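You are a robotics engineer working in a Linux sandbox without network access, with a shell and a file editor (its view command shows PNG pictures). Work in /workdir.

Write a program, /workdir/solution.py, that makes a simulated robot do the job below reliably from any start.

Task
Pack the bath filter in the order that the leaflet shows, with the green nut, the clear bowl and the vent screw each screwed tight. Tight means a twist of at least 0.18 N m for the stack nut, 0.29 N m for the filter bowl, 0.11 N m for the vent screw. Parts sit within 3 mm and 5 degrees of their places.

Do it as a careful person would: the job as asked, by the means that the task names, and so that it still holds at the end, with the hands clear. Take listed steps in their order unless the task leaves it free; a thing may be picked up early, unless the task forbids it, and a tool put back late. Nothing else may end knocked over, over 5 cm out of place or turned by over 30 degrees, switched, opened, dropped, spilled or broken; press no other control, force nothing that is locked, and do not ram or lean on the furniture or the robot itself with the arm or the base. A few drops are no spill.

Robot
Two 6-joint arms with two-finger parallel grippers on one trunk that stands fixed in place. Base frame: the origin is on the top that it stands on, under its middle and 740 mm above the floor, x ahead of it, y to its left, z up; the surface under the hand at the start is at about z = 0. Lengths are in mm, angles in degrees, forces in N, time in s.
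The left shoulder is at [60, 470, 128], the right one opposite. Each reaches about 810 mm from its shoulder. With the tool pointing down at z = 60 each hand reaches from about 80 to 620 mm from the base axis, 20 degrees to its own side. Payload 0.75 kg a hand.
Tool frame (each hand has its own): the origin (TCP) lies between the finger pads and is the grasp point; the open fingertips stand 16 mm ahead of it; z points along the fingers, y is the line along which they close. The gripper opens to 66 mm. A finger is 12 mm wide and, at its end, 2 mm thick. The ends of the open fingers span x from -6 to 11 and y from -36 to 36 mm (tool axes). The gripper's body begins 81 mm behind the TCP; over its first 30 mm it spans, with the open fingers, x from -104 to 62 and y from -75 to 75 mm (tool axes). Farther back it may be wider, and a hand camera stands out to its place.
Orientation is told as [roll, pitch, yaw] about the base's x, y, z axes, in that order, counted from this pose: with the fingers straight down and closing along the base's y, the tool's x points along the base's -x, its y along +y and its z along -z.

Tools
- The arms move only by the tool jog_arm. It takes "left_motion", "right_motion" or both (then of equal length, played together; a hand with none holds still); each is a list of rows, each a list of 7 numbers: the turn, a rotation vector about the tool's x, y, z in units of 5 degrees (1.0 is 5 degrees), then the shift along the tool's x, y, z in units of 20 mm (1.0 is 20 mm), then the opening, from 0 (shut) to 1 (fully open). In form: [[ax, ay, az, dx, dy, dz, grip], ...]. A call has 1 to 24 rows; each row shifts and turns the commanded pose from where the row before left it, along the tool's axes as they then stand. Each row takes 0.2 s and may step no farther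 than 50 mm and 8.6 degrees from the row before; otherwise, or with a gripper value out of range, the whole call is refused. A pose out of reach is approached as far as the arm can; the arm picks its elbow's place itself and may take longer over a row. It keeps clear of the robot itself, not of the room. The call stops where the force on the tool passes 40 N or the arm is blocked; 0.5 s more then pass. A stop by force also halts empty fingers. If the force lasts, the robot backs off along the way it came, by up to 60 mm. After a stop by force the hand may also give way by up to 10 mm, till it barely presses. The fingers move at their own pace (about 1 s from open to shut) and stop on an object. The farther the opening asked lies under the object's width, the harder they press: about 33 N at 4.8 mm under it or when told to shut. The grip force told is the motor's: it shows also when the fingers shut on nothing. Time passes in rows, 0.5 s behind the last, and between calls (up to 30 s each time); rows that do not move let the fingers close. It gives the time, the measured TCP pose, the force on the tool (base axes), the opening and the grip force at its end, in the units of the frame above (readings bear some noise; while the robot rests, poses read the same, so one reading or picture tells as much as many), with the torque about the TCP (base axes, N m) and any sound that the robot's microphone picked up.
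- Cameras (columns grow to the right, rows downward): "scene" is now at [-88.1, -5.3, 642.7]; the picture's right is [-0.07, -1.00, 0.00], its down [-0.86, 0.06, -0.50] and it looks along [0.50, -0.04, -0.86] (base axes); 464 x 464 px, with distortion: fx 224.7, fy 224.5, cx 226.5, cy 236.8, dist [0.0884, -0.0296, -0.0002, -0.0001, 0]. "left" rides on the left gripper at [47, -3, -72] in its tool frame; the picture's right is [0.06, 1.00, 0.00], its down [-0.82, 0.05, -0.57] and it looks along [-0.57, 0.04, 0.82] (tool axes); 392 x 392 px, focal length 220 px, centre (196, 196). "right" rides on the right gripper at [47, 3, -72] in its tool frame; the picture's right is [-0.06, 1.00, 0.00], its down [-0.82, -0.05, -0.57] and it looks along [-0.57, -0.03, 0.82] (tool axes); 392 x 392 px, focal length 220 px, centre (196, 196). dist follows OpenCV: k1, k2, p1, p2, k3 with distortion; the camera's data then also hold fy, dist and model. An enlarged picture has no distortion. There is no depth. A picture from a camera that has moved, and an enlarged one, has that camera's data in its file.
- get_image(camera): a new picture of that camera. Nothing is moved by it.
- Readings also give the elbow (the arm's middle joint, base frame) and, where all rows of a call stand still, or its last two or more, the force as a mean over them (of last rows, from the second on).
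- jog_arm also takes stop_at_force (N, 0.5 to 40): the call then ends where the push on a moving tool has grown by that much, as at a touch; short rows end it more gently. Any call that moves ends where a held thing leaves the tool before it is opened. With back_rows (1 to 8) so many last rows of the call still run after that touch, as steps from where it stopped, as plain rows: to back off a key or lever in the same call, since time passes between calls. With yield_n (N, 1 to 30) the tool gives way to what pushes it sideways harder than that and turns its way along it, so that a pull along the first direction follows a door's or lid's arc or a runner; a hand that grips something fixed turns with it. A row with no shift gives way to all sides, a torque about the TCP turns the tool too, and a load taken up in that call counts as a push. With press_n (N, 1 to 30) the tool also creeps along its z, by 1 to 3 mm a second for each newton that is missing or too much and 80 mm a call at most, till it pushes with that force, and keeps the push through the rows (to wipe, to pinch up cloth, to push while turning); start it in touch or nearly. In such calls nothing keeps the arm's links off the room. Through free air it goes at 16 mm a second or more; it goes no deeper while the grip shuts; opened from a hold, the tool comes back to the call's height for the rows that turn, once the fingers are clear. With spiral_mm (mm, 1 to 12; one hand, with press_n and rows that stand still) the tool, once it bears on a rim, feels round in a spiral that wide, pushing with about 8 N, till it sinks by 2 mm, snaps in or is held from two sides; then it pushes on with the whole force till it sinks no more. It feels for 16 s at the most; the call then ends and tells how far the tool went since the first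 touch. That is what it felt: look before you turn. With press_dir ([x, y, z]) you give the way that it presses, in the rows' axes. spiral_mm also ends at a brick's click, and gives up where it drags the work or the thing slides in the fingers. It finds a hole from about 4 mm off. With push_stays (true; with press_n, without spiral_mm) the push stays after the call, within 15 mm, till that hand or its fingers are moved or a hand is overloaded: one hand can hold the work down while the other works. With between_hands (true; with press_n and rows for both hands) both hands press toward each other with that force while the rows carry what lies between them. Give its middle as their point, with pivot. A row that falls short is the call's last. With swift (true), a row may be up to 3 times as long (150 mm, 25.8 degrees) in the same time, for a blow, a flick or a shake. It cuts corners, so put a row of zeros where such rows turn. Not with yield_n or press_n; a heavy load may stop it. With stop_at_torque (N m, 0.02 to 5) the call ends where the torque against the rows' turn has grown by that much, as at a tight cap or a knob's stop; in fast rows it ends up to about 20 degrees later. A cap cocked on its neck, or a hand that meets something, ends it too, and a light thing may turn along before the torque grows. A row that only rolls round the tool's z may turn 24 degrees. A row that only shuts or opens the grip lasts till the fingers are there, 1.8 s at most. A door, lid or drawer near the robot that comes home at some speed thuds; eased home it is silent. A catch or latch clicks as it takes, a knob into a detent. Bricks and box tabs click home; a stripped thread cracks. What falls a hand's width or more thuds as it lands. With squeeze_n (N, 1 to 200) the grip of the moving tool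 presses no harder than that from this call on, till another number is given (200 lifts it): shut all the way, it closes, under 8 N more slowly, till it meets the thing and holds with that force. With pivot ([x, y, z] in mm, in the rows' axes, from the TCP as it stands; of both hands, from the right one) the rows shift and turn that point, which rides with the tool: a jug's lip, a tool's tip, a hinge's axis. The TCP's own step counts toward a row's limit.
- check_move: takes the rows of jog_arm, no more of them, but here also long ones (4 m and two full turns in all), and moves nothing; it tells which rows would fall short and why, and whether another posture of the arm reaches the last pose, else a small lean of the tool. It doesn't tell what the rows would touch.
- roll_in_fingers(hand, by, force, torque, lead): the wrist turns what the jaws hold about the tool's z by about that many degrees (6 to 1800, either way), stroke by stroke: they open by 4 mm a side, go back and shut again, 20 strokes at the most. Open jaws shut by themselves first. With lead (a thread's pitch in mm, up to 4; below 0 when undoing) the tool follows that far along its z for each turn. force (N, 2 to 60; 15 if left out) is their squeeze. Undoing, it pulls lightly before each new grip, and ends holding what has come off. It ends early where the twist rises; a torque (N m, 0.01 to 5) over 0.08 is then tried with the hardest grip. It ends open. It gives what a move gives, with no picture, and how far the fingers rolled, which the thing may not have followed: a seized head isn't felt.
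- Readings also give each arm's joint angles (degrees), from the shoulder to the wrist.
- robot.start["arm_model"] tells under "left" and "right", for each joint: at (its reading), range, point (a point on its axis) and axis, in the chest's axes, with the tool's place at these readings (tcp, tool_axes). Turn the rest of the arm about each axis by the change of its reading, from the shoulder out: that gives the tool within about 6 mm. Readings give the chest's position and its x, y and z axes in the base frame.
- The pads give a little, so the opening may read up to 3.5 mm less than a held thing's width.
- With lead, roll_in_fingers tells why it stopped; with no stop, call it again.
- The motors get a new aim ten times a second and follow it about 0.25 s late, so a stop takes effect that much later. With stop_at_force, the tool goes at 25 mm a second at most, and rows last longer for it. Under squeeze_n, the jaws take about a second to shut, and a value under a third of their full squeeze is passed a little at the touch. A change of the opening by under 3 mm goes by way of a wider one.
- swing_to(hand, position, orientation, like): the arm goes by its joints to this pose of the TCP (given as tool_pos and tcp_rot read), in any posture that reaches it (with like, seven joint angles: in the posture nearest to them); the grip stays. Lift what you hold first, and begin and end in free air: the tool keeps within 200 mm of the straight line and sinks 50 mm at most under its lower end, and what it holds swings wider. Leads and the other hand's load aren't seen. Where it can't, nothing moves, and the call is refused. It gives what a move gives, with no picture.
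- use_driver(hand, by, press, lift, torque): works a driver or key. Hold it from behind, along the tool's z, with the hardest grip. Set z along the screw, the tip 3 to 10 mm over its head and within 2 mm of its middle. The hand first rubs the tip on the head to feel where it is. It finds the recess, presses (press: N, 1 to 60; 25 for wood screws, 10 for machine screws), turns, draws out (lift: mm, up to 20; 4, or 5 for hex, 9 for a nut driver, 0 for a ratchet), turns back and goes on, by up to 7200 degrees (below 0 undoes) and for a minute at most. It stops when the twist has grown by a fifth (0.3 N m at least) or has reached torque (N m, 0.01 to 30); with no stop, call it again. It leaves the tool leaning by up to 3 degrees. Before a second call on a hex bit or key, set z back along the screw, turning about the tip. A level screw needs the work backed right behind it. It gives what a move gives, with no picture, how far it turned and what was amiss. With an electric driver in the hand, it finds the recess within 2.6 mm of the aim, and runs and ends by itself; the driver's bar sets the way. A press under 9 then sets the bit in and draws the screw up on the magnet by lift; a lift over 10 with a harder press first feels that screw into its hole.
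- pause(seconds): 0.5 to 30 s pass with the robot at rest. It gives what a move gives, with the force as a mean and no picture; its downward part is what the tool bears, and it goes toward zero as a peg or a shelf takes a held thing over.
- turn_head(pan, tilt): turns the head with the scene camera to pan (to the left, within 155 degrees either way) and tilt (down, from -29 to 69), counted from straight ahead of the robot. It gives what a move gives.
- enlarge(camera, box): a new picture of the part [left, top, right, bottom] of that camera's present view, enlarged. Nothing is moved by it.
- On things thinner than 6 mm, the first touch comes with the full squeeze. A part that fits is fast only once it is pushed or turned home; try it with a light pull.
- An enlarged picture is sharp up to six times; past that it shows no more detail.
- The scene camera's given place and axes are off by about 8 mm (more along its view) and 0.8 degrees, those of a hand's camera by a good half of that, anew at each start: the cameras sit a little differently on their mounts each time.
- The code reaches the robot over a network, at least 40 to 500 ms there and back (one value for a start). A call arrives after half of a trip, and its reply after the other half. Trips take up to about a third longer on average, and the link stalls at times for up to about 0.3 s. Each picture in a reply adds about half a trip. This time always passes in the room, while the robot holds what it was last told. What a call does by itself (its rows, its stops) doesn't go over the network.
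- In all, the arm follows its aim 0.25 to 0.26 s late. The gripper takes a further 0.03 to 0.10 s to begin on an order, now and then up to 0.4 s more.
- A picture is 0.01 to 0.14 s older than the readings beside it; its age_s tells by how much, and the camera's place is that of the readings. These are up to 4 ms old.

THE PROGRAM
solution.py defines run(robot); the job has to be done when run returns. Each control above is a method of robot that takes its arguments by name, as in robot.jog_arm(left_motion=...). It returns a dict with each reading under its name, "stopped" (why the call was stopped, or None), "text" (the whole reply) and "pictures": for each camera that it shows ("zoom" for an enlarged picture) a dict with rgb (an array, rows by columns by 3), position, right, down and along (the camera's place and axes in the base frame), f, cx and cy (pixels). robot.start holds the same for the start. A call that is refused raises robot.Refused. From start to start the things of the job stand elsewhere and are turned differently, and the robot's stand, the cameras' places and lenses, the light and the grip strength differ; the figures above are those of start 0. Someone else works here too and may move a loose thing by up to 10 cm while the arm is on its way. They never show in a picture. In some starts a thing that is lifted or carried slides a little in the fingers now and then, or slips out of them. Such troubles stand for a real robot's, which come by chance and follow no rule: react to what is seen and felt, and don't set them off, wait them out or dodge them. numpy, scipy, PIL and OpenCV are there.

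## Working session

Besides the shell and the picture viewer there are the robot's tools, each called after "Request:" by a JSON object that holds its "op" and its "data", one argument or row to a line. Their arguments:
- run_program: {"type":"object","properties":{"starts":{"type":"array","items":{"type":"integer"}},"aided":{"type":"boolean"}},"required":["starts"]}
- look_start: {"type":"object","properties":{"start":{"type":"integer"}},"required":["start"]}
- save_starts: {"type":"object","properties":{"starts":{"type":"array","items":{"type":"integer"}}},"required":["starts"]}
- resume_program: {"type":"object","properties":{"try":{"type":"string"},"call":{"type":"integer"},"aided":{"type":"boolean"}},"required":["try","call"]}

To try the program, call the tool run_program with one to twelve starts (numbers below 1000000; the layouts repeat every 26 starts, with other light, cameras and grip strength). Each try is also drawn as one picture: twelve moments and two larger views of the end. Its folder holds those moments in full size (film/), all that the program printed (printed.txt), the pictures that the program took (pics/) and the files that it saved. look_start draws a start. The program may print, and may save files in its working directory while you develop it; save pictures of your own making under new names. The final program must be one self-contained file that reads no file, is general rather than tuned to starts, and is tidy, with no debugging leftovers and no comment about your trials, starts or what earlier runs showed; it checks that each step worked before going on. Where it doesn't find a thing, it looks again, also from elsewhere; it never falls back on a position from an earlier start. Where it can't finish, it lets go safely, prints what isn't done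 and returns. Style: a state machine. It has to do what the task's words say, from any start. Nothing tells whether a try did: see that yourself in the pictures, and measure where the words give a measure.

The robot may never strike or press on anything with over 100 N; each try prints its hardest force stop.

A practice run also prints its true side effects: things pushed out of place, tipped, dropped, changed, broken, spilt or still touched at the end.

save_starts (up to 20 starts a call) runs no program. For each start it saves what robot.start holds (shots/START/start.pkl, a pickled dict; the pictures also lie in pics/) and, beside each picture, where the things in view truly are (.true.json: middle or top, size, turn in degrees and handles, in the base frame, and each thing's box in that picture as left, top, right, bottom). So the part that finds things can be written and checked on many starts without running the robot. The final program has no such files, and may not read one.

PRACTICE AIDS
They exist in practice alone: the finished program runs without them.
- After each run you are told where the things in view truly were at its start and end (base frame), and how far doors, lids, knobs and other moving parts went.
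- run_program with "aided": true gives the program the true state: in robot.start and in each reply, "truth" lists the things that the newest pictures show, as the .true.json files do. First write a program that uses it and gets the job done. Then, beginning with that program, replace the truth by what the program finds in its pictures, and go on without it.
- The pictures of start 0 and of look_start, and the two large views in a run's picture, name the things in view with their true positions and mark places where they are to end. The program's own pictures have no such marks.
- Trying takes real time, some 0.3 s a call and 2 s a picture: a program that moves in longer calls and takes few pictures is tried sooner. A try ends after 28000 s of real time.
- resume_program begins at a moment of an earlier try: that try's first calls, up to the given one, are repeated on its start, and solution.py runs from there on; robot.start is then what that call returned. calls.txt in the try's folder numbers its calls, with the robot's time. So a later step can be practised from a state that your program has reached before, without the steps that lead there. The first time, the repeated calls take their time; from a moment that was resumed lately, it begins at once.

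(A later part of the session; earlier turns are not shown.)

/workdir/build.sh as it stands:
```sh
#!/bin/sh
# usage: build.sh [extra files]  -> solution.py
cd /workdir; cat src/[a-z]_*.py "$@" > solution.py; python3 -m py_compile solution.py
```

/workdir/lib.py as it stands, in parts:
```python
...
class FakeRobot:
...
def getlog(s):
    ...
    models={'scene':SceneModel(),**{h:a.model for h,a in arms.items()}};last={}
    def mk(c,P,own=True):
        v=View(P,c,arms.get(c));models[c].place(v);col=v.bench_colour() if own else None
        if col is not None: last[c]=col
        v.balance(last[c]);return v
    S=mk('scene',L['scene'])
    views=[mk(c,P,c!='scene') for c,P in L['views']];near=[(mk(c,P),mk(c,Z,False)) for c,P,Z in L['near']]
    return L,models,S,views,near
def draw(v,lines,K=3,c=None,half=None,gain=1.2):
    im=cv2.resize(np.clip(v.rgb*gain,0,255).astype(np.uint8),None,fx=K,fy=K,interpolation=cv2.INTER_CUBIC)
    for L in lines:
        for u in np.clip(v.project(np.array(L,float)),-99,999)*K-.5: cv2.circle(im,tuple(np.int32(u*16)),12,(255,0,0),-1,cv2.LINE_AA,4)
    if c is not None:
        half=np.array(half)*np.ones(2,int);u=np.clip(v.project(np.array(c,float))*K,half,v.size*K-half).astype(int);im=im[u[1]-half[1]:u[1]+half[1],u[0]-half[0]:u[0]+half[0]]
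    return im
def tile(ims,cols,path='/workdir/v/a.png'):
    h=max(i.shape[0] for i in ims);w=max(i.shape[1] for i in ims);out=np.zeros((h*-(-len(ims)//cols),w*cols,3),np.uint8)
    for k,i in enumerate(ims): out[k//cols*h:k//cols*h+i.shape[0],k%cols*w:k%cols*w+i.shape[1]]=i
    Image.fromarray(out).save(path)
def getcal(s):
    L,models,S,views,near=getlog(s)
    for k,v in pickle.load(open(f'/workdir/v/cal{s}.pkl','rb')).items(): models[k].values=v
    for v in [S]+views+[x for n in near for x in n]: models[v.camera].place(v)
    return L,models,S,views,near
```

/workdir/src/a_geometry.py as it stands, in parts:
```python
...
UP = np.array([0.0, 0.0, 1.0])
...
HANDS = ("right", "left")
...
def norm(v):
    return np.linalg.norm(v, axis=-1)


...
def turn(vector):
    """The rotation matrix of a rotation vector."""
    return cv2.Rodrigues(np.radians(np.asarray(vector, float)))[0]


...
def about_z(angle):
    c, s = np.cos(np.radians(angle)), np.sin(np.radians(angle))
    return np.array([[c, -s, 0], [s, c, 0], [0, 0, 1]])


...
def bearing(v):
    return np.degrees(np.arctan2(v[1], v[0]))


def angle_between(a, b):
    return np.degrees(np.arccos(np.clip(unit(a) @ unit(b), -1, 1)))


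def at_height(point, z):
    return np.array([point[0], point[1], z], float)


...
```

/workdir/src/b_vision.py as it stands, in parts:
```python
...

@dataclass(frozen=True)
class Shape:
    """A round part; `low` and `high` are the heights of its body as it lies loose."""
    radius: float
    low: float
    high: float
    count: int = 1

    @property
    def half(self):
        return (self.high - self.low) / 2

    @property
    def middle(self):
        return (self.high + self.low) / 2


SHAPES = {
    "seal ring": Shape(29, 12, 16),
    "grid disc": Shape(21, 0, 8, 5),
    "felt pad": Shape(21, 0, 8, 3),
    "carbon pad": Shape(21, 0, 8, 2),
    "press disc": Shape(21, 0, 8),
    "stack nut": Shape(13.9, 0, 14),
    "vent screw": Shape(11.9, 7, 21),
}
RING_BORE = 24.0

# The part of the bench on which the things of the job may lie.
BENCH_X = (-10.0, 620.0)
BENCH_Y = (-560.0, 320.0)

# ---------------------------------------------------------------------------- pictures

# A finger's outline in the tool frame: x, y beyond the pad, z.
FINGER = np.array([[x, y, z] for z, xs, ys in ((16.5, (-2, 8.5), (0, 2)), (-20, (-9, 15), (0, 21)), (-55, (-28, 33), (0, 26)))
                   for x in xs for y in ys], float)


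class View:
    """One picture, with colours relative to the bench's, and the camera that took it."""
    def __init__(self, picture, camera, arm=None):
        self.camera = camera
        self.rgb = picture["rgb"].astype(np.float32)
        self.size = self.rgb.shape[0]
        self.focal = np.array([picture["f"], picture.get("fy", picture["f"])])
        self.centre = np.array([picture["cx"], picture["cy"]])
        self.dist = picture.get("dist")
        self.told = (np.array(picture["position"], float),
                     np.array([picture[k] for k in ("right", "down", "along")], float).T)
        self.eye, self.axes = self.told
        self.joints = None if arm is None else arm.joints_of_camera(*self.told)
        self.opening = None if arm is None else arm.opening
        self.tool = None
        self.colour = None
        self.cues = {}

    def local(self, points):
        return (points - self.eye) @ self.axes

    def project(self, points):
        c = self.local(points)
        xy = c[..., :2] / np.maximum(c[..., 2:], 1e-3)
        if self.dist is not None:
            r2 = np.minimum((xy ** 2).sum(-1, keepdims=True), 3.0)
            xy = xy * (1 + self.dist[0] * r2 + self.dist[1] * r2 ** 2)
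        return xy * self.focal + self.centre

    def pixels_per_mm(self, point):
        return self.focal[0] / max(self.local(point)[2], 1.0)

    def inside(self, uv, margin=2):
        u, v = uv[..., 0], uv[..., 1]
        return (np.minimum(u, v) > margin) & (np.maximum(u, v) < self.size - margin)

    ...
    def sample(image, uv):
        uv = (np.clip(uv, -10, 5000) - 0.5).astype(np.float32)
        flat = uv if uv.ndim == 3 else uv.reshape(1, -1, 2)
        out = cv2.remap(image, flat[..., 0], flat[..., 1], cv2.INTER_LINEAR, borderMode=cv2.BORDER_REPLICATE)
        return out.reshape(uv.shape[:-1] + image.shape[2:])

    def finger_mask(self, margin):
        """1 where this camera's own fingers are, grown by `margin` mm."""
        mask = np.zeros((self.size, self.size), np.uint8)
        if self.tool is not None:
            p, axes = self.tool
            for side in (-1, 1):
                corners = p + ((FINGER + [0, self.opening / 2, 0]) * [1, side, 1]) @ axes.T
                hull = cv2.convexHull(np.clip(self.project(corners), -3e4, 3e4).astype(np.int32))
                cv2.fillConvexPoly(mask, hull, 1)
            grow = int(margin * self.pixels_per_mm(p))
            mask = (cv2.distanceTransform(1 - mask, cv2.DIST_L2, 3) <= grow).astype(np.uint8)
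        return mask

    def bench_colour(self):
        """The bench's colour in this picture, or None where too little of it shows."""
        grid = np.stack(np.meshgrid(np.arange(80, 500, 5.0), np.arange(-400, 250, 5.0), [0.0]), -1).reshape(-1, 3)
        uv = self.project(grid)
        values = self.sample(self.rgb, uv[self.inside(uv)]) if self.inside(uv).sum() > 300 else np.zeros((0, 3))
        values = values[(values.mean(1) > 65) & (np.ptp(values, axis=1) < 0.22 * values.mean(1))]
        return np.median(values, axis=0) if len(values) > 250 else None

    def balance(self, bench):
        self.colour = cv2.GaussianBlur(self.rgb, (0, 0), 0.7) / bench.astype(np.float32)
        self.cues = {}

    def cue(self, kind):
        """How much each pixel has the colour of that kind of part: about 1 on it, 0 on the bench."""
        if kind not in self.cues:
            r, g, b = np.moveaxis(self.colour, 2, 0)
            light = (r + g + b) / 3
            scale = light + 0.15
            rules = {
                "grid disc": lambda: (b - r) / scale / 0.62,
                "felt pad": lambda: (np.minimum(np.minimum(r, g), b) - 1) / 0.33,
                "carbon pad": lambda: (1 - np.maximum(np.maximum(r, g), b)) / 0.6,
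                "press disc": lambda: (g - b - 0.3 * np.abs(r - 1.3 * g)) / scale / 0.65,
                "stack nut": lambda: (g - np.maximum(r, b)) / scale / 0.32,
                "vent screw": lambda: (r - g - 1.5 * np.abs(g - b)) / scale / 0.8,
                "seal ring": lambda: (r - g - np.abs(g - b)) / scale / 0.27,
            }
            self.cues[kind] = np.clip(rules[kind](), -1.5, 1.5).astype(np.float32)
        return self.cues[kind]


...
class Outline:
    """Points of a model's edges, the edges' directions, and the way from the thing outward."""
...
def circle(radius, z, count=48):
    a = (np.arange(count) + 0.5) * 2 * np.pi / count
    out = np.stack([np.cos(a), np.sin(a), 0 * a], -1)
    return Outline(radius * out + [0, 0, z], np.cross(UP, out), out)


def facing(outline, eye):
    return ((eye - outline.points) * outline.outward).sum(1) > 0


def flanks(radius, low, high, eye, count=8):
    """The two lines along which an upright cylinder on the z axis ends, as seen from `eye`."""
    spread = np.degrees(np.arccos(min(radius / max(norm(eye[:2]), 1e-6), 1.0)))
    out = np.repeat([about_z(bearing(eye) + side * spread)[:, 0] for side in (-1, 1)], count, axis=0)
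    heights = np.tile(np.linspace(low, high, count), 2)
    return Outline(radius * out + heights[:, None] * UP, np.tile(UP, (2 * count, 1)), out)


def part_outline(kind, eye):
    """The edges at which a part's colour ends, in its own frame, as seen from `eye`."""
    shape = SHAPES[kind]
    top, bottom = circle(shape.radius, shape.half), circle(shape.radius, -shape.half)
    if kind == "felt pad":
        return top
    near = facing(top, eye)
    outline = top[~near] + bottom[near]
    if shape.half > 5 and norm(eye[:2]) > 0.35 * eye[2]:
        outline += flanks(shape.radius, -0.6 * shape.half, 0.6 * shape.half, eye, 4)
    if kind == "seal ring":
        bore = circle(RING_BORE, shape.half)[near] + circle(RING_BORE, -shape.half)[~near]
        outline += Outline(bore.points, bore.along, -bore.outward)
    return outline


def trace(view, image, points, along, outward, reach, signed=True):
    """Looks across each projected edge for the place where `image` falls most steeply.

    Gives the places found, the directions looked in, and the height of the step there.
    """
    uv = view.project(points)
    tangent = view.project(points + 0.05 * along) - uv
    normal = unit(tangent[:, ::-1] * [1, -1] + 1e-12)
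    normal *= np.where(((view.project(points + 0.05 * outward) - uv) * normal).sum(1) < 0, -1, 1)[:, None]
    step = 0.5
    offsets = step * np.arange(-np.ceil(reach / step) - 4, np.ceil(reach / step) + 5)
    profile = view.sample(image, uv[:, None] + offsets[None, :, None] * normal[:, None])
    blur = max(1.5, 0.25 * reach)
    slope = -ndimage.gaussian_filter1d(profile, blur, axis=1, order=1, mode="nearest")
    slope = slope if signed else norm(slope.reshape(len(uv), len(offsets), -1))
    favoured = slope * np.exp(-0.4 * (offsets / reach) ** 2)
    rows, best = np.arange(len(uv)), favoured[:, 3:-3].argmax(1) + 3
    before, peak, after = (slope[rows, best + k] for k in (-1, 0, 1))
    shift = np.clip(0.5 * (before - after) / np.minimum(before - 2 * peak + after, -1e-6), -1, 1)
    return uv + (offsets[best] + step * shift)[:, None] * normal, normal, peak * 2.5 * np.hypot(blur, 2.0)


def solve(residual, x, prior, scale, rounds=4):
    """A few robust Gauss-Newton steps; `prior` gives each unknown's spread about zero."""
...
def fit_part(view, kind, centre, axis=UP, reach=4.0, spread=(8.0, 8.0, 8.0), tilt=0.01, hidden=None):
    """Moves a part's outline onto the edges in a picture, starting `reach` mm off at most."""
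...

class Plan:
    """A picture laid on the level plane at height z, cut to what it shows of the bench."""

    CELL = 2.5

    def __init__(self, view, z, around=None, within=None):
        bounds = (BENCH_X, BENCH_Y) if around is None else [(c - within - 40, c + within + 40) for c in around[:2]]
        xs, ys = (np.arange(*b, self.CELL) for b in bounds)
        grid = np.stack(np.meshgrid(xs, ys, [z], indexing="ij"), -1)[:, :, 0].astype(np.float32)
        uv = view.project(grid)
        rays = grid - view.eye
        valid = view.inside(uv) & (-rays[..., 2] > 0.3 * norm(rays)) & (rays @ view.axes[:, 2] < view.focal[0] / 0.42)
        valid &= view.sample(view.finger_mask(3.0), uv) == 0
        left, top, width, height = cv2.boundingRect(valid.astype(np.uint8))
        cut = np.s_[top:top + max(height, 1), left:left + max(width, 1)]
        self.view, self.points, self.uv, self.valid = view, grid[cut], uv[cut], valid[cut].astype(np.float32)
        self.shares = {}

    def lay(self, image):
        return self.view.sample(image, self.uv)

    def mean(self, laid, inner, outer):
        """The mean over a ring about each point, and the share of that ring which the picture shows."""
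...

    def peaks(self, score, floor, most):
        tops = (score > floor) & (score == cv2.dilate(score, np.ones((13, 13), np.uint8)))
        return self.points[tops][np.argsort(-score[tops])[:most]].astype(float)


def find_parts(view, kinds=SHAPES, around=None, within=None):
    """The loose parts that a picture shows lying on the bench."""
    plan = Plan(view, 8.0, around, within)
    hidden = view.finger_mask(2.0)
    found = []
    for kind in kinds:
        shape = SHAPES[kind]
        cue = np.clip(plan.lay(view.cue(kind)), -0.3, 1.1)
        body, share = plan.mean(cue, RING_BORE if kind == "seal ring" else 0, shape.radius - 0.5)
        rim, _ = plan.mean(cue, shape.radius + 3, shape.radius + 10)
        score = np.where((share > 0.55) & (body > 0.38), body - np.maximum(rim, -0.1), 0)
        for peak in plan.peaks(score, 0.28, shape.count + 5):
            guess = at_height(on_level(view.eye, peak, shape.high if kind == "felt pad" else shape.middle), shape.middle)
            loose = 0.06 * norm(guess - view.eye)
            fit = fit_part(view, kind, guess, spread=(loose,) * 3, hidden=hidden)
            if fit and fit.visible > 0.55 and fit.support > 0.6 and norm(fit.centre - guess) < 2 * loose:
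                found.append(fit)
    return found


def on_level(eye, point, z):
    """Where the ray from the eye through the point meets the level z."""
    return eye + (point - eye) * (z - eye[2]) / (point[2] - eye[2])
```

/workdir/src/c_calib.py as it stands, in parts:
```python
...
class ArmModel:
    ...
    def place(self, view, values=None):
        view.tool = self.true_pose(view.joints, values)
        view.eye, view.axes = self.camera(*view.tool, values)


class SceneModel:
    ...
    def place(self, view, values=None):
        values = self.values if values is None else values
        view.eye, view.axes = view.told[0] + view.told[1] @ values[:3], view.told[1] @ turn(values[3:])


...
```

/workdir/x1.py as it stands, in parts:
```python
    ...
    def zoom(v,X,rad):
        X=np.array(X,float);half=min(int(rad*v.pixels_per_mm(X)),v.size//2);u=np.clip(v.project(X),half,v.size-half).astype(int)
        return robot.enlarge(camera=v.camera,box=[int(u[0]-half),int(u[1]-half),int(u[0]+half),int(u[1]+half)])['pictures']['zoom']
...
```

View /workdir/v/a.png

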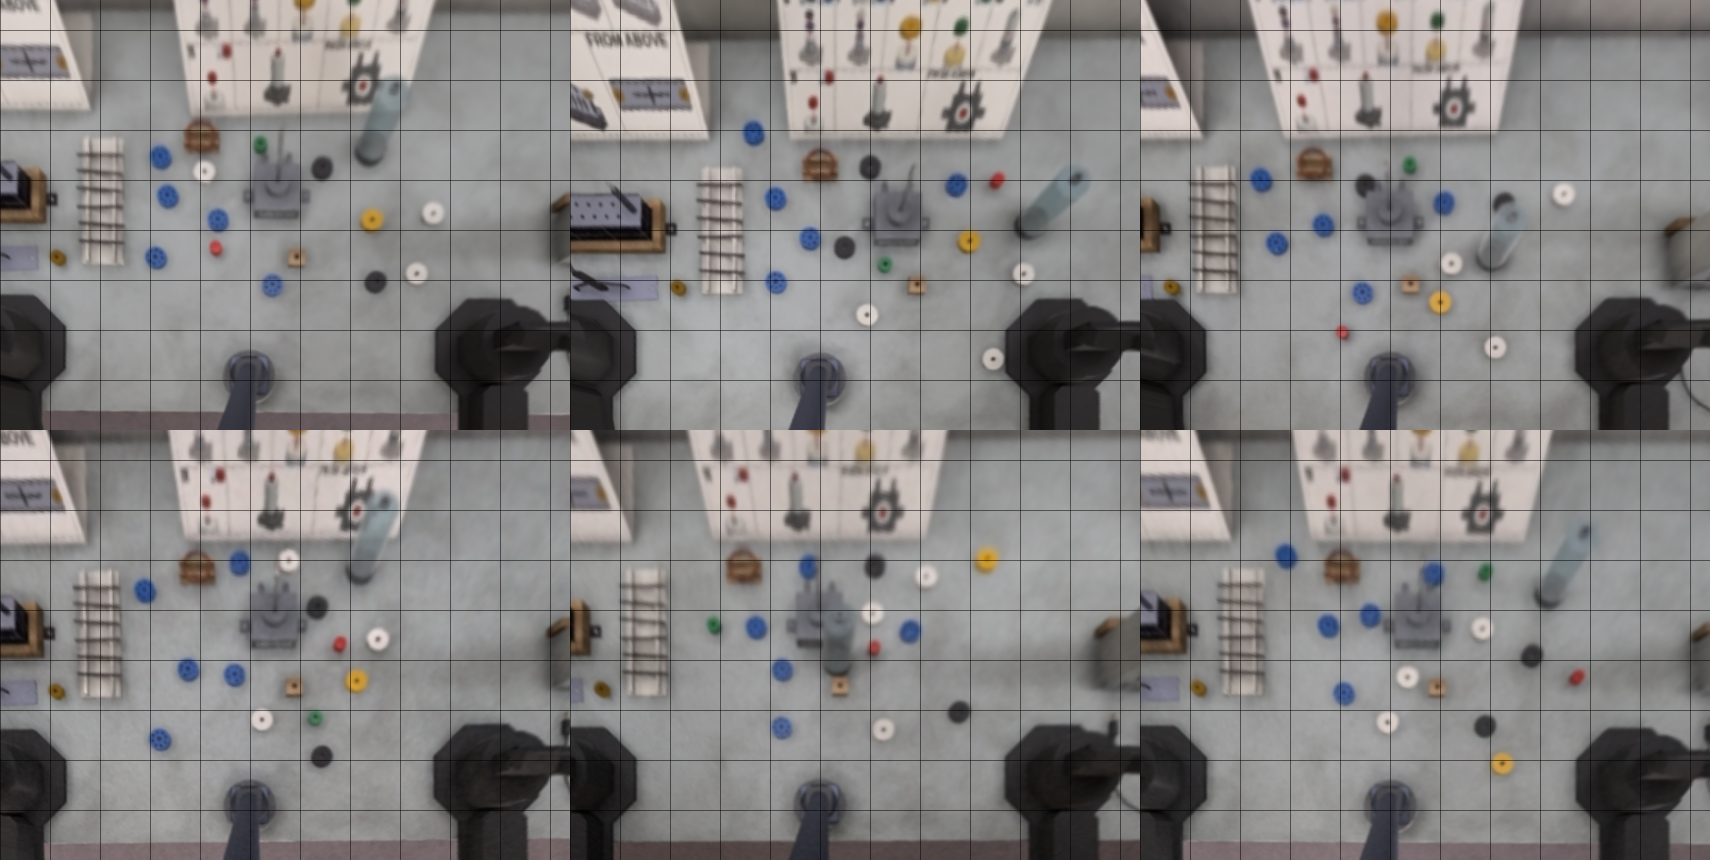

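```bash
cd /workdir; python3 - <<'E'
s=open('src/b_vision.py').read()
# shapes
s=s.replace('''RING_BORE = 24.0
''','''RING_BORE = 24.0
BOWL = Shape(28.5, 0, 130)
BOWL_FOOT, BOWL_SHOULDER, NIPPLE_RADIUS, VENT_BORE = 16.8, 122.0, 9.0, 3.7

# The head: its box, the threaded boss on it and the rod, with their heights over the bench.
BOX_HALF, BOX_TOP = 44.6, 28.4
BOSS_RADIUS, BOSS_TOP = 22.0, 43.6
ROD_RADIUS, ROD_END_RADIUS, ROD_TOP = 3.87, 3.2, 148.6
''')
s=s.replace('''        self.cues = {}

    def local''','''        self.cues = {}
        self.masks = {}

    def local''')
a=s.index('    def finger_mask');b=s.index('    def bench_colour')
s=s[:a]+'''    def shows(self, points, margin=2.0):
        """Which points lie in the picture, and `margin` mm clear of this camera's own fingers."""
        uv = self.project(points)
        shown = self.inside(uv) & (self.local(points)[..., 2] > 20)
        if self.tool is None:
            return shown
        p, axes = self.tool
        key = tuple(np.round(self.local(p) / 0.3))
        if key not in self.masks:
            free = np.ones((self.size, self.size), np.uint8)
            for side in (-1, 1):
                corners = p + ((FINGER + [0, self.opening / 2, 0]) * [1, side, 1]) @ axes.T
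                cv2.fillConvexPoly(free, cv2.convexHull(np.clip(self.project(corners), -3e4, 3e4).astype(np.int32)), 0)
            self.masks = {key: np.minimum(cv2.distanceTransform(free, cv2.DIST_L2, 3) / self.pixels_per_mm(p), 99)}
        return shown & (self.sample(self.masks[key], uv) > margin)

'''+s[b:]
s=s.replace('''            }
            self.cues[kind] = np.clip(rules[kind](), -1.5, 1.5).astype(np.float32)''','''                "dark": lambda: -2 * np.log(light + 0.05) - 0.8,
            }
            self.cues[kind] = np.clip(rules.get(kind, rules["dark"])(), -1.5, 1.5).astype(np.float32)''')
s=s.replace('''def part_outline(kind, eye):
    """The edges at which a part's colour ends, in its own frame, as seen from `eye`."""
    shape''','''def box_edges(z):
    steps = np.linspace(-36, 36, 10)
    sides = np.repeat([about_z(a) for a in (0, 90, 180, 270)], len(steps), axis=0)
    along, out = sides[:, :, 1], sides[:, :, 0]
    return Outline(BOX_HALF * out + np.tile(steps, 4)[:, None] * along + z * UP, along, out)


def silhouette(top, bottom, eye):
    near = facing(top, eye)
    return top[~near] + bottom[near]


def bowl_outline(eye):
    low, high = circle(BOWL.radius, -BOWL.half, 64), circle(BOWL.radius, BOWL_FOOT - BOWL.half, 64)
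    near = facing(low, eye)
    outline = silhouette(circle(NIPPLE_RADIUS, BOWL.half, 24), circle(NIPPLE_RADIUS, BOWL_SHOULDER - BOWL.half, 24), eye)
    return outline + low[near] + Outline(high.points, high.along, np.tile(UP, (64, 1)))[near]


def rod_outline(eye):
    rims = box_edges(BOX_TOP) + circle(BOSS_RADIUS, BOSS_TOP, 32) + circle(ROD_END_RADIUS, ROD_TOP, 24)
    return rims[~facing(rims, eye)] + flanks(ROD_RADIUS, 70, ROD_TOP - 3, eye, 20)


def part_outline(kind, eye):
    """The edges at which a thing's colour ends, in its own frame, as seen from `eye`."""
    if kind == "head":
        return silhouette(box_edges(BOX_TOP), box_edges(0), eye)
    if kind == "rod":
        return rod_outline(eye)
    if kind == "filter bowl":
        return bowl_outline(eye)
    shape''')
s=s.replace('''    outline = top[~near] + bottom[near]
    if shape.half''','''    outline = silhouette(top, bottom, eye)
    if shape.half''')
s=s.replace("slope = slope if signed else norm(slope.reshape(len(uv), len(offsets), -1))","slope = slope if signed else np.abs(slope)")
a=s.index('@dataclass\nclass Fit');b=s.index('class Plan')
s=s[:a]+'''@dataclass
class Fit:
    """A thing's place and axes as found in pictures, with the share of its outline seen and matched."""
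    kind: str
    centre: np.ndarray
    axes: np.ndarray
    visible: float
    support: float

    @property
    def tilt(self):
        return angle_between(self.axes[:, 2], UP)


def fit_outline(views, kind, centre, axes=np.eye(3), reach=4.0, spread=(8.0, 8.0, 8.0), tilt=0.0, yaw=0.0):
    """Moves a thing's outline onto the edges in the pictures, starting `reach` mm off at most.

    `spread`, `tilt` and `yaw` tell how far it may be from the given place and axes.
    """
    prior = np.r_[spread, tilt, tilt, yaw]
    free = np.eye(6)[prior > 0]
    x = np.zeros(len(free))

    def pose(x):
        full = x @ free
        return centre + full[:3], turn(full[3:]) @ axes

    def misfit(x):
        origin, frame = pose(x)
        return np.concatenate([((view.project(origin + points @ frame.T) - found) * normal).sum(1) / span
                               for view, points, found, normal, span in edges])

    for stage in (1, 2 / 3, 1 / 3, 0):
        origin, frame = pose(x)
        edges, total, seen = [], 0, 0
        for view in views:
            outline = part_outline(kind, (view.eye - origin) @ frame)
            total += len(outline.points)
            outline = outline[view.shows(origin + outline.points @ frame.T)] if len(outline.points) else outline
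            if len(outline.points) < 10:
                continue
            seen += len(outline.points)
            ppm = view.pixels_per_mm(origin + outline.points.mean(0) @ frame.T)
            fine = max(1.3, 0.3 * ppm)
            span = fine * max(reach * ppm / fine, 1) ** stage
            found, normal, height = trace(view, view.cue(kind), origin + outline.points @ frame.T,
                                          outline.along @ frame.T, outline.outward @ frame.T, span, kind != "rod")
            strong = height > (0.08 if kind == "rod" else 0.22)
            edges.append((view, outline.points[strong], found[strong], normal[strong], span))
        if sum(len(edge[1]) for edge in edges) < 8:
            return None
        x = solve(misfit, x, prior[prior > 0], 0.35, 3)
    return Fit(kind, *pose(x), seen / total, (np.abs(misfit(x)) < 0.6).sum() / seen)


'''+s[b:]
s=s.replace('''        valid = view.inside(uv) & (-rays[..., 2] > 0.3 * norm(rays)) & (rays @ view.axes[:, 2] < view.focal[0] / 0.42)
        valid &= view.sample(view.finger_mask(3.0), uv) == 0
''','''        valid = view.shows(grid, 3.0) & (-rays[..., 2] > 0.3 * norm(rays)) & (rays @ view.axes[:, 2] < view.focal[0] / 0.42)
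''')
s=s.replace('''        cut = np.s_[top:top + max(height, 1), left:left + max(width, 1)]
        self.view, self.points, self.uv, self.valid = view, grid[cut], uv[cut], valid[cut].astype(np.float32)
''','''        self.cut = np.s_[top:top + max(height, 1), left:left + max(width, 1)]
        self.view, self.points, self.uv, self.valid = view, grid, uv[self.cut], valid[self.cut].astype(np.float32)
''')
s=s.replace('''
    def peaks(self, score, floor, most):
        tops = (score > floor) & (score == cv2.dilate(score, np.ones((13, 13), np.uint8)))
        return self.points[tops][np.argsort(-score[tops])[:most]].astype(float)
''','''

def peaks(points, score, floor, most):
    tops = (score > floor) & (score == cv2.dilate(score, np.ones((13, 13), np.uint8)))
    return points[tops][np.argsort(-score[tops])[:most]].astype(float)
''')
s=s.replace("    hidden = view.finger_mask(2.0)\n    found = []","    found = []").replace("plan.peaks(score,","peaks(plan.points[plan.cut], score,").replace("fit_part(view, kind, guess, spread=(loose,) * 3, hidden=hidden)","fit_outline([view], kind, guess, spread=(loose,) * 3)")
s=s.replace('''def on_level''','''def grey_spots(views, z, radius, rim, depth):
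    """How much darker than its rim a grey spot at height z is, over all pictures, at each point of the bench."""
    total = weight = None
    for view in views:
        plan = Plan(view, z)
        if total is None:
            total, weight = np.zeros((2,) + plan.points.shape[:2], np.float32)
        colour = plan.lay(view.colour)
        light = colour.mean(2)
        cue = np.clip((1 - light) / depth, 0, 1) * (light > 0.3) * (np.ptp(colour, axis=2) < 0.2)
        body, share = plan.mean(cue, 0, radius)
        total[plan.cut] += (share > 0.7) * (body - plan.mean(cue, *rim)[0])
        weight[plan.cut] += share > 0.7
    return plan.points, total / (weight + 0.3)


def best_fit(views, kind, guesses, **freedom):
    """The guess that comes to match the edges best, if it matches well."""
    fits = []
    for centre, axes in guesses:
        nearest = sorted((v for v in views if v.shows(centre[None], -1)[0]), key=lambda v: -v.pixels_per_mm(centre))
        fits.append(fit_outline(nearest[:6], kind, centre, axes, reach=8.0, spread=(8.0, 8.0, 0.0), **freedom))
    return max((fit for fit in fits if fit and fit.support > 0.45), key=lambda fit: fit.support, default=None)


def find_head(views):
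    spots = peaks(*grey_spots(views, BOX_TOP, 43, (68, 85), 0.2), 0.2, 3)
    return best_fit(views, "head", [(at_height(spot, 0), about_z(a)) for spot in spots for a in (-30, 0, 30)], yaw=15.0)


def find_bowl(views):
    points, foot = grey_spots(views, 9.0, 27, (33, 42), 0.35)
    nipple = grey_spots(views, 127.0, 9, (12, 22), 0.45)[1]
    spots = peaks(points, np.maximum(foot, 0) * (np.maximum(nipple, 0) + 0.05), 0.02, 6)
    return best_fit(views, "filter bowl", [(at_height(spot, BOWL.middle), np.eye(3)) for spot in spots])


def on_level''')
open('src/b_vision.py','w').write(s)
E
cat > t5.py <<'E'
exec(open('lib.py').read())
for s in map(int,sys.argv[1:]):
    L,models,S,views,near=getlog(s);t=time.time();T={x['name']:np.array(x['centre']) for x in L['truth']}
    f=lambda r,c:None if r is None else ((r.centre-c).round(1).tolist(),round(bearing(r.axes[:,0]),1),round(r.support,2))
    h=find_head(views[:6]);b=find_bowl(views[:6]);print(s,'scene',f(h,L['head']),f(b,T['filter bowl']),round(time.time()-t,1))
    L,models,S,views,near=getcal(s);t=time.time();V=views+[n[0] for n in near]
    h=find_head(V);b=find_bowl(V);print('   all',f(h,L['head']),f(b,T['filter bowl']),round(time.time()-t,1))
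    for hand in HANDS:
        N=[x for n in near for x in n if x.camera==hand]
        if N:
            r=fit_outline(N,'rod',h.centre,h.axes,2.0,(2,2,1),yaw=1);print('      ',hand,f(r,h.centre),[f(fit_outline(N[i:i+2],'rod',r.centre,r.axes,1.0,(2,2,1),yaw=1),r.centre)[0] for i in (0,2,4)])
E
./build.sh; (python3 t5.py 0 1 2 3 4 5 > v/o1 2>&1 & python3 t5.py 7 8 9 10 11 12 > v/o2 2>&1; wait; cat v/o1 v/o2)
```

```text
0 scene None ([-25.7, -9.1, 0.0], np.float64(0.0), np.float64(0.76)) 0.7
   all None ([1.4, -2.9, 0.0], np.float64(0.0), np.float64(0.74)) 2.7
Traceback (most recent call last):
  File "/workdir/t5.py", line 11, in <module>
    r=fit_outline(N,'rod',h.centre,h.axes,2.0,(2,2,1),yaw=1);print('      ',hand,f(r,h.centre),[f(fit_outline(N[i:i+2],'rod',r.centre,r.axes,1.0,(2,2,1),yaw=1),r.centre)[0] for i in (0,2,4)])
                          ^^^^^^^^
AttributeError: 'NoneType' object has no attribute 'centre'
7 scene None None 0.7
   all None ([-1.1, -2.1, 0.0], np.float64(0.0), np.float64(0.82)) 3.0
Traceback (most recent call last):
  File "/workdir/t5.py", line 11, in <module>
    r=fit_outline(N,'rod',h.centre,h.axes,2.0,(2,2,1),yaw=1);print('      ',hand,f(r,h.centre),[f(fit_outline(N[i:i+2],'rod',r.centre,r.axes,1.0,(2,2,1),yaw=1),r.centre)[0] for i in (0,2,4)])
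                          ^^^^^^^^
AttributeError: 'NoneType' object has no attribute 'centre'
```

```bash
cd /workdir; cat > t6.py <<'E'
exec(open('lib.py').read())
ims=[]
for s in (0,7,3):
    L,models,S,views,near=getlog(s);print([np.median(v.colour.reshape(-1,3),axis=0) for v in views[:6]])
    for a in ((BOX_TOP,43,(68,85),.2),(9,27,(33,42),.35),(127,9,(12,22),.45)):
        p,g=grey_spots(views[:6],*a);ims.append(np.repeat(np.clip(g[::-1,::-1]*200+50,0,255).astype(np.uint8)[...,None],3,2))
    ims.append(np.clip(views[1].colour*150,0,255).astype(np.uint8)[:300])
tile(ims,4)
E
python3 t6.py
```

```text
[array([0.91, 0.9 , 0.91], dtype=float32), array([0.91, 0.9 , 0.9 ], dtype=float32), array([0.9, 0.9, 0.9], dtype=float32), array([0.93, 0.93, 0.93], dtype=float32), array([0.89, 0.88, 0.88], dtype=float32), array([0.86, 0.86, 0.85], dtype=float32)]
[array([0.85, 0.85, 0.85], dtype=float32), array([0.83, 0.83, 0.83], dtype=float32), array([0.81, 0.81, 0.81], dtype=float32), array([0.86, 0.87, 0.86], dtype=float32), array([0.8 , 0.8 , 0.79], dtype=float32), array([0.77, 0.77, 0.77], dtype=float32)]
[array([0.92, 0.91, 0.91], dtype=float32), array([0.92, 0.91, 0.91], dtype=float32), array([0.9, 0.9, 0.9], dtype=float32), array([0.97, 0.96, 0.96], dtype=float32), array([0.92, 0.92, 0.92], dtype=float32), array([0.89, 0.88, 0.88], dtype=float32)]
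```

View /workdir/v/a.png

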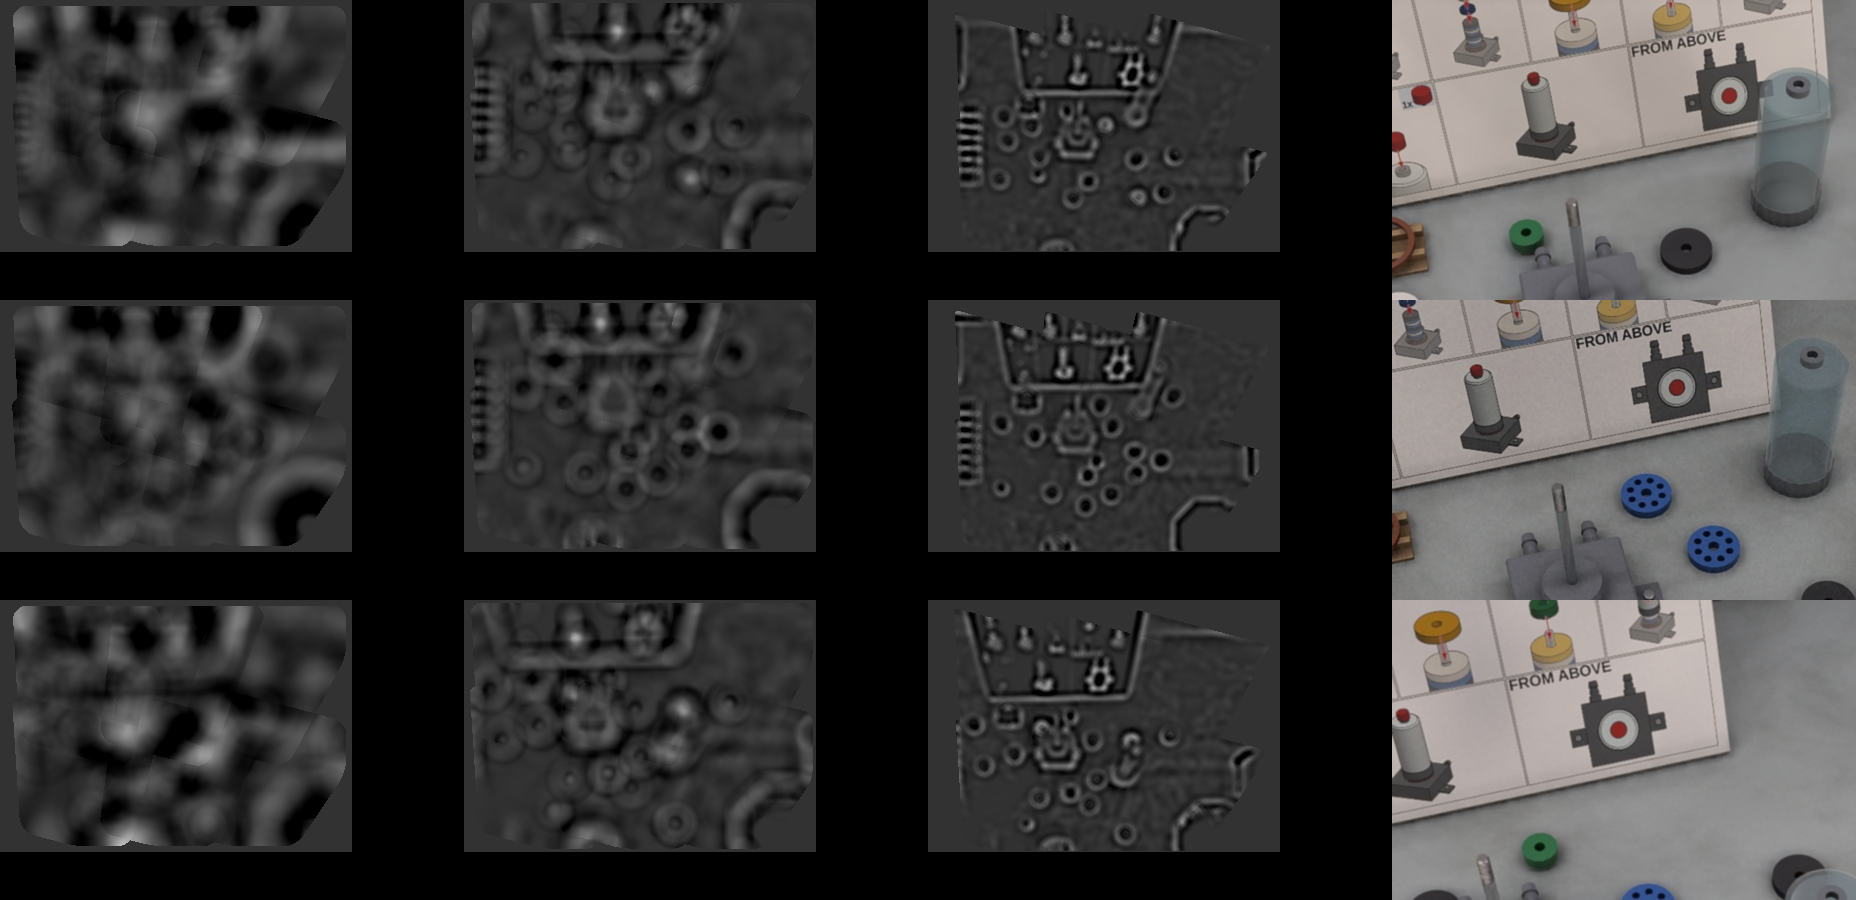

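```bash
cd /workdir; python3 - <<'E'
s=open('src/b_vision.py').read()
s=s.replace('''    def balance(self, bench):
        self.colour''','''    def bench_colour_in(self, zoom):
        """The bench's colour in an enlarged part of this picture, which is exposed anew."""
        pixels = np.stack(np.meshgrid(*[np.linspace(10, zoom.size - 10, 30)] * 2), -1)
        rays = np.dstack([(pixels - zoom.centre) / zoom.focal, np.ones((30, 30))])
        here = self.sample(self.rgb, self.project(zoom.eye + 100 * rays @ zoom.axes.T))
        return self.bench * np.median((zoom.sample(zoom.rgb, pixels) + 1) / (here + 1), axis=(0, 1))

    def balance(self, bench):
        self.bench = bench
        self.colour''')
s=s.replace("        self.colour = None\n","        self.bench = self.colour = None\n")
a=s.index('def grey_spots');b=s.index('def best_fit')
s=s[:a]+'''def grey_spots(views, z, radius, rim, tint=0.0):
    """How much darker than its rim a grey spot at height z is, over all pictures, at each point of the bench.

    With `tint`, a violet cast counts as well.
    """
    total = weight = None
    for view in views:
        plan = Plan(view, z)
        if total is None:
            total, weight = np.zeros((2,) + plan.points.shape[:2], np.float32)
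        r, g, b = np.log(np.moveaxis(plan.lay(view.colour), 2, 0) + 0.05)
        grey = (np.abs(r - g) < 0.2) & (np.abs(b - g) < 0.2) & (g > -1.2) & (g < 0.2)
        cue = grey * (np.clip(-g, -0.1, 0.6) + tint * np.clip(r + b - 2 * g, -0.1, 0.1))
        body, share = plan.mean(cue, 0, radius)
        total[plan.cut] += (share > 0.7) * (body - plan.mean(cue, *rim)[0])
        weight[plan.cut] += share > 0.7
    return plan.points, total / (weight + 0.3)


'''+s[b:]
s=s.replace("(68, 85), 0.2), 0.2, 3)","(68, 85), tint=4.0), 0.08, 4)").replace("(33, 42), 0.35)","(33, 42))").replace("(12, 22), 0.45)","(12, 22))").replace("(np.maximum(nipple, 0) + 0.05), 0.02, 6)","(np.maximum(nipple, 0) + 0.02), 0.003, 8)")
open('src/b_vision.py','w').write(s)
s=open('lib.py').read()
s=s.replace('''    def mk(c,P,own=True):
        v=View(P,c,arms.get(c));models[c].place(v);col=v.bench_colour() if own else None
        if col is not None: last[c]=col
        v.balance(last[c]);return v''','''    def mk(c,P,own=True):
        v=View(P,c,arms.get(c));models[c].place(v)
        if own:
            col=v.bench_colour();v.balance(col if col is not None else last[c].bench);last[c]=v
        else: v.balance(last[c].bench_colour_in(v))
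        return v''')
open('lib.py','w').write(s)
s=open('t6.py').read()
s=s.replace("(68,85),.2)","(68,85),4.)").replace(",.35)",")").replace(",.45)",")").replace("*200+50","*400+50")
open('t6.py','w').write(s)
E
./build.sh; python3 t6.py; sed -i 's/round(bearing(r.axes\[:,0\]),1),round(r.support,2)/round(float(bearing(r.axes[:,0])),1),round(float(r.support),2)/' t5.py; (python3 t5.py 0 1 2 3 4 5 > v/o1 2>&1 & python3 t5.py 7 8 9 10 11 12 > v/o2 2>&1; wait; cat v/o1 v/o2)
```

```text
[array([1.01, 1.01, 1.02], dtype=float32), array([1., 1., 1.], dtype=float32), array([1.  , 1.  , 0.99], dtype=float32), array([1.04, 1.04, 1.04], dtype=float32), array([0.98, 0.98, 0.98], dtype=float32), array([0.95, 0.95, 0.94], dtype=float32)]
[array([1.02, 1.02, 1.02], dtype=float32), array([0.97, 0.96, 0.97], dtype=float32), array([0.97, 0.97, 0.97], dtype=float32), array([1.05, 1.05, 1.05], dtype=float32), array([0.98, 0.97, 0.97], dtype=float32), array([0.94, 0.94, 0.94], dtype=float32)]
[array([0.98, 0.97, 0.98], dtype=float32), array([0.99, 0.98, 0.99], dtype=float32), array([0.99, 0.99, 0.99], dtype=float32), array([1.01, 1.01, 1.02], dtype=float32), array([0.98, 0.98, 0.98], dtype=float32), array([0.95, 0.95, 0.95], dtype=float32)]
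0 scene None ([-25.7, -9.1, 0.0], 0.0, 0.76) 0.6
   all None ([1.4, -2.9, 0.0], 0.0, 0.74) 3.2
Traceback (most recent call last):
  File "/workdir/t5.py", line 11, in <module>
    r=fit_outline(N,'rod',h.centre,h.axes,2.0,(2,2,1),yaw=1);print('      ',hand,f(r,h.centre),[f(fit_outline(N[i:i+2],'rod',r.centre,r.axes,1.0,(2,2,1),yaw=1),r.centre)[0] for i in (0,2,4)])
                          ^^^^^^^^
AttributeError: 'NoneType' object has no attribute 'centre'
7 scene None ([-4.7, -2.6, 0.0], 0.0, 0.73) 0.8
   all None ([-1.1, -2.1, 0.0], 0.0, 0.82) 3.1
Traceback (most recent call last):
  File "/workdir/t5.py", line 11, in <module>
    r=fit_outline(N,'rod',h.centre,h.axes,2.0,(2,2,1),yaw=1);print('      ',hand,f(r,h.centre),[f(fit_outline(N[i:i+2],'rod',r.centre,r.axes,1.0,(2,2,1),yaw=1),r.centre)[0] for i in (0,2,4)])
                          ^^^^^^^^
AttributeError: 'NoneType' object has no attribute 'centre'
```

View /workdir/v/a.png

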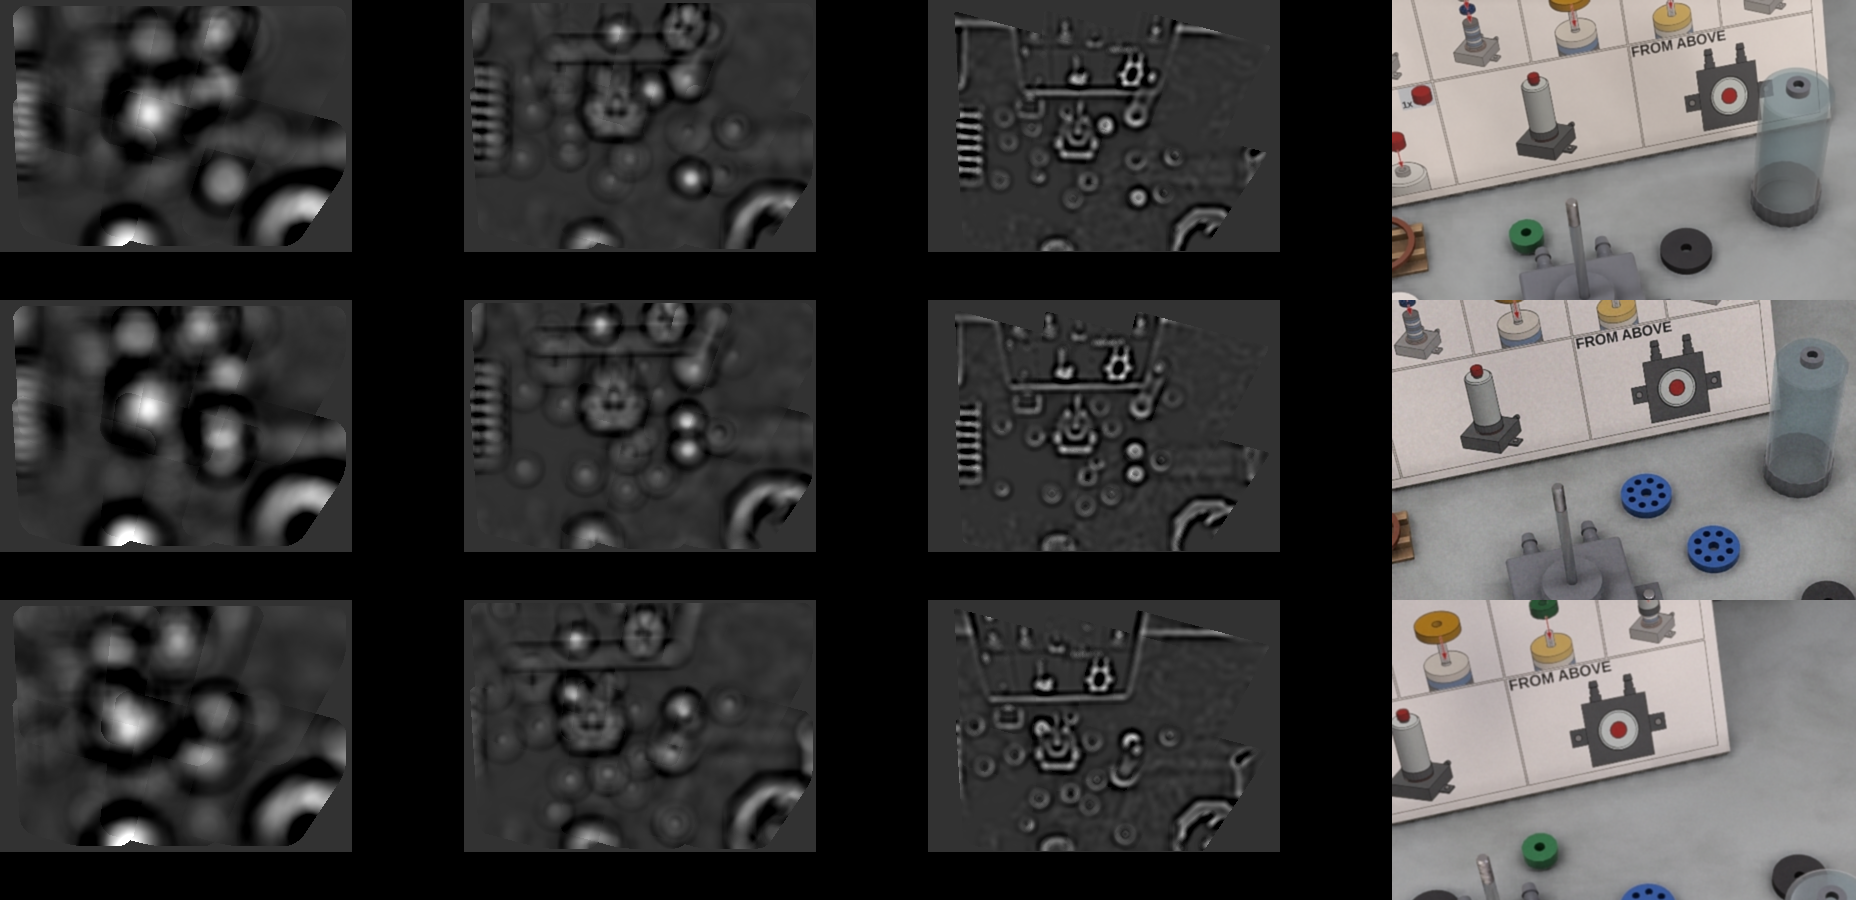

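```bash
cd /workdir; cat > t6.py <<'E'
exec(open('lib.py').read())
ims=[]
for s in (0,7,3,8):
    L,models,S,views,near=getlog(s);V=views[:6]
    spots = peaks(*grey_spots(V, BOX_TOP, 43, (68, 85), tint=4.0), 0.08, 4)
    sp=min(spots,key=lambda p:norm(p-L['head']));c=at_height(sp,0)
    r=fit_outline(V,'head',c,reach=8,spread=(8,8,0),yaw=15);print(spots,r)
    v=max(V,key=lambda v:-norm(v.project(c)-232))
    o=part_outline('head',(v.eye-r.centre)@r.axes);ims.append(draw(v,[r.centre+o.points@r.axes.T],2,c,200))
    v.rgb=np.repeat(v.cue('head')[...,None]*100+100,3,2);ims.append(draw(v,[],2,c,200))
tile(ims,4)
E
python3 t6.py
```

```text
[[   7.5    7.5   28.4]
 [ 335.   -55.    28.4]
 [ 100.  -465.    28.4]
 [ 537.5 -220.    28.4]] Fit(kind='head', centre=array([346.95, -61.3 ,   0.  ]), axes=array([[ 1.  ,  0.03,  0.  ],
       [-0.03,  1.  ,  0.  ],
       [ 0.  ,  0.  ,  1.  ]]), visible=0.4166666666666667, support=np.float64(0.32))
[[  17.5   -5.    28.4]
 [ 352.5  -50.    28.4]
 [ 130.  -460.    28.4]
 [ 280.  -227.5   28.4]] Fit(kind='head', centre=array([362.55, -55.01,   0.  ]), axes=array([[ 1.  ,  0.02,  0.  ],
       [-0.02,  1.  ,  0.  ],
       [ 0.  ,  0.  ,  1.  ]]), visible=0.3541666666666667, support=np.float64(0.35294117647058826))
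[[   7.5    7.5   28.4]
 [ 305.    -2.5   28.4]
 [ 125.  -457.5   28.4]
 [ 517.5 -127.5   28.4]] Fit(kind='head', centre=array([312.49,  -2.59,   0.  ]), axes=array([[ 1.,  0.,  0.],
       [-0.,  1.,  0.],
       [ 0.,  0.,  1.]]), visible=0.55, support=np.float64(0.29545454545454547))
[[  20.     0.    28.4]
 [ 132.5 -460.    28.4]
 [ 275.  -542.5   28.4]
 [ 367.5    2.5   28.4]] Fit(kind='head', centre=array([373.84,  -5.48,   0.  ]), axes=array([[ 1.  ,  0.01,  0.  ],
       [-0.01,  1.  ,  0.  ],
       [ 0.  ,  0.  ,  1.  ]]), visible=0.45, support=np.float64(0.3611111111111111))
```

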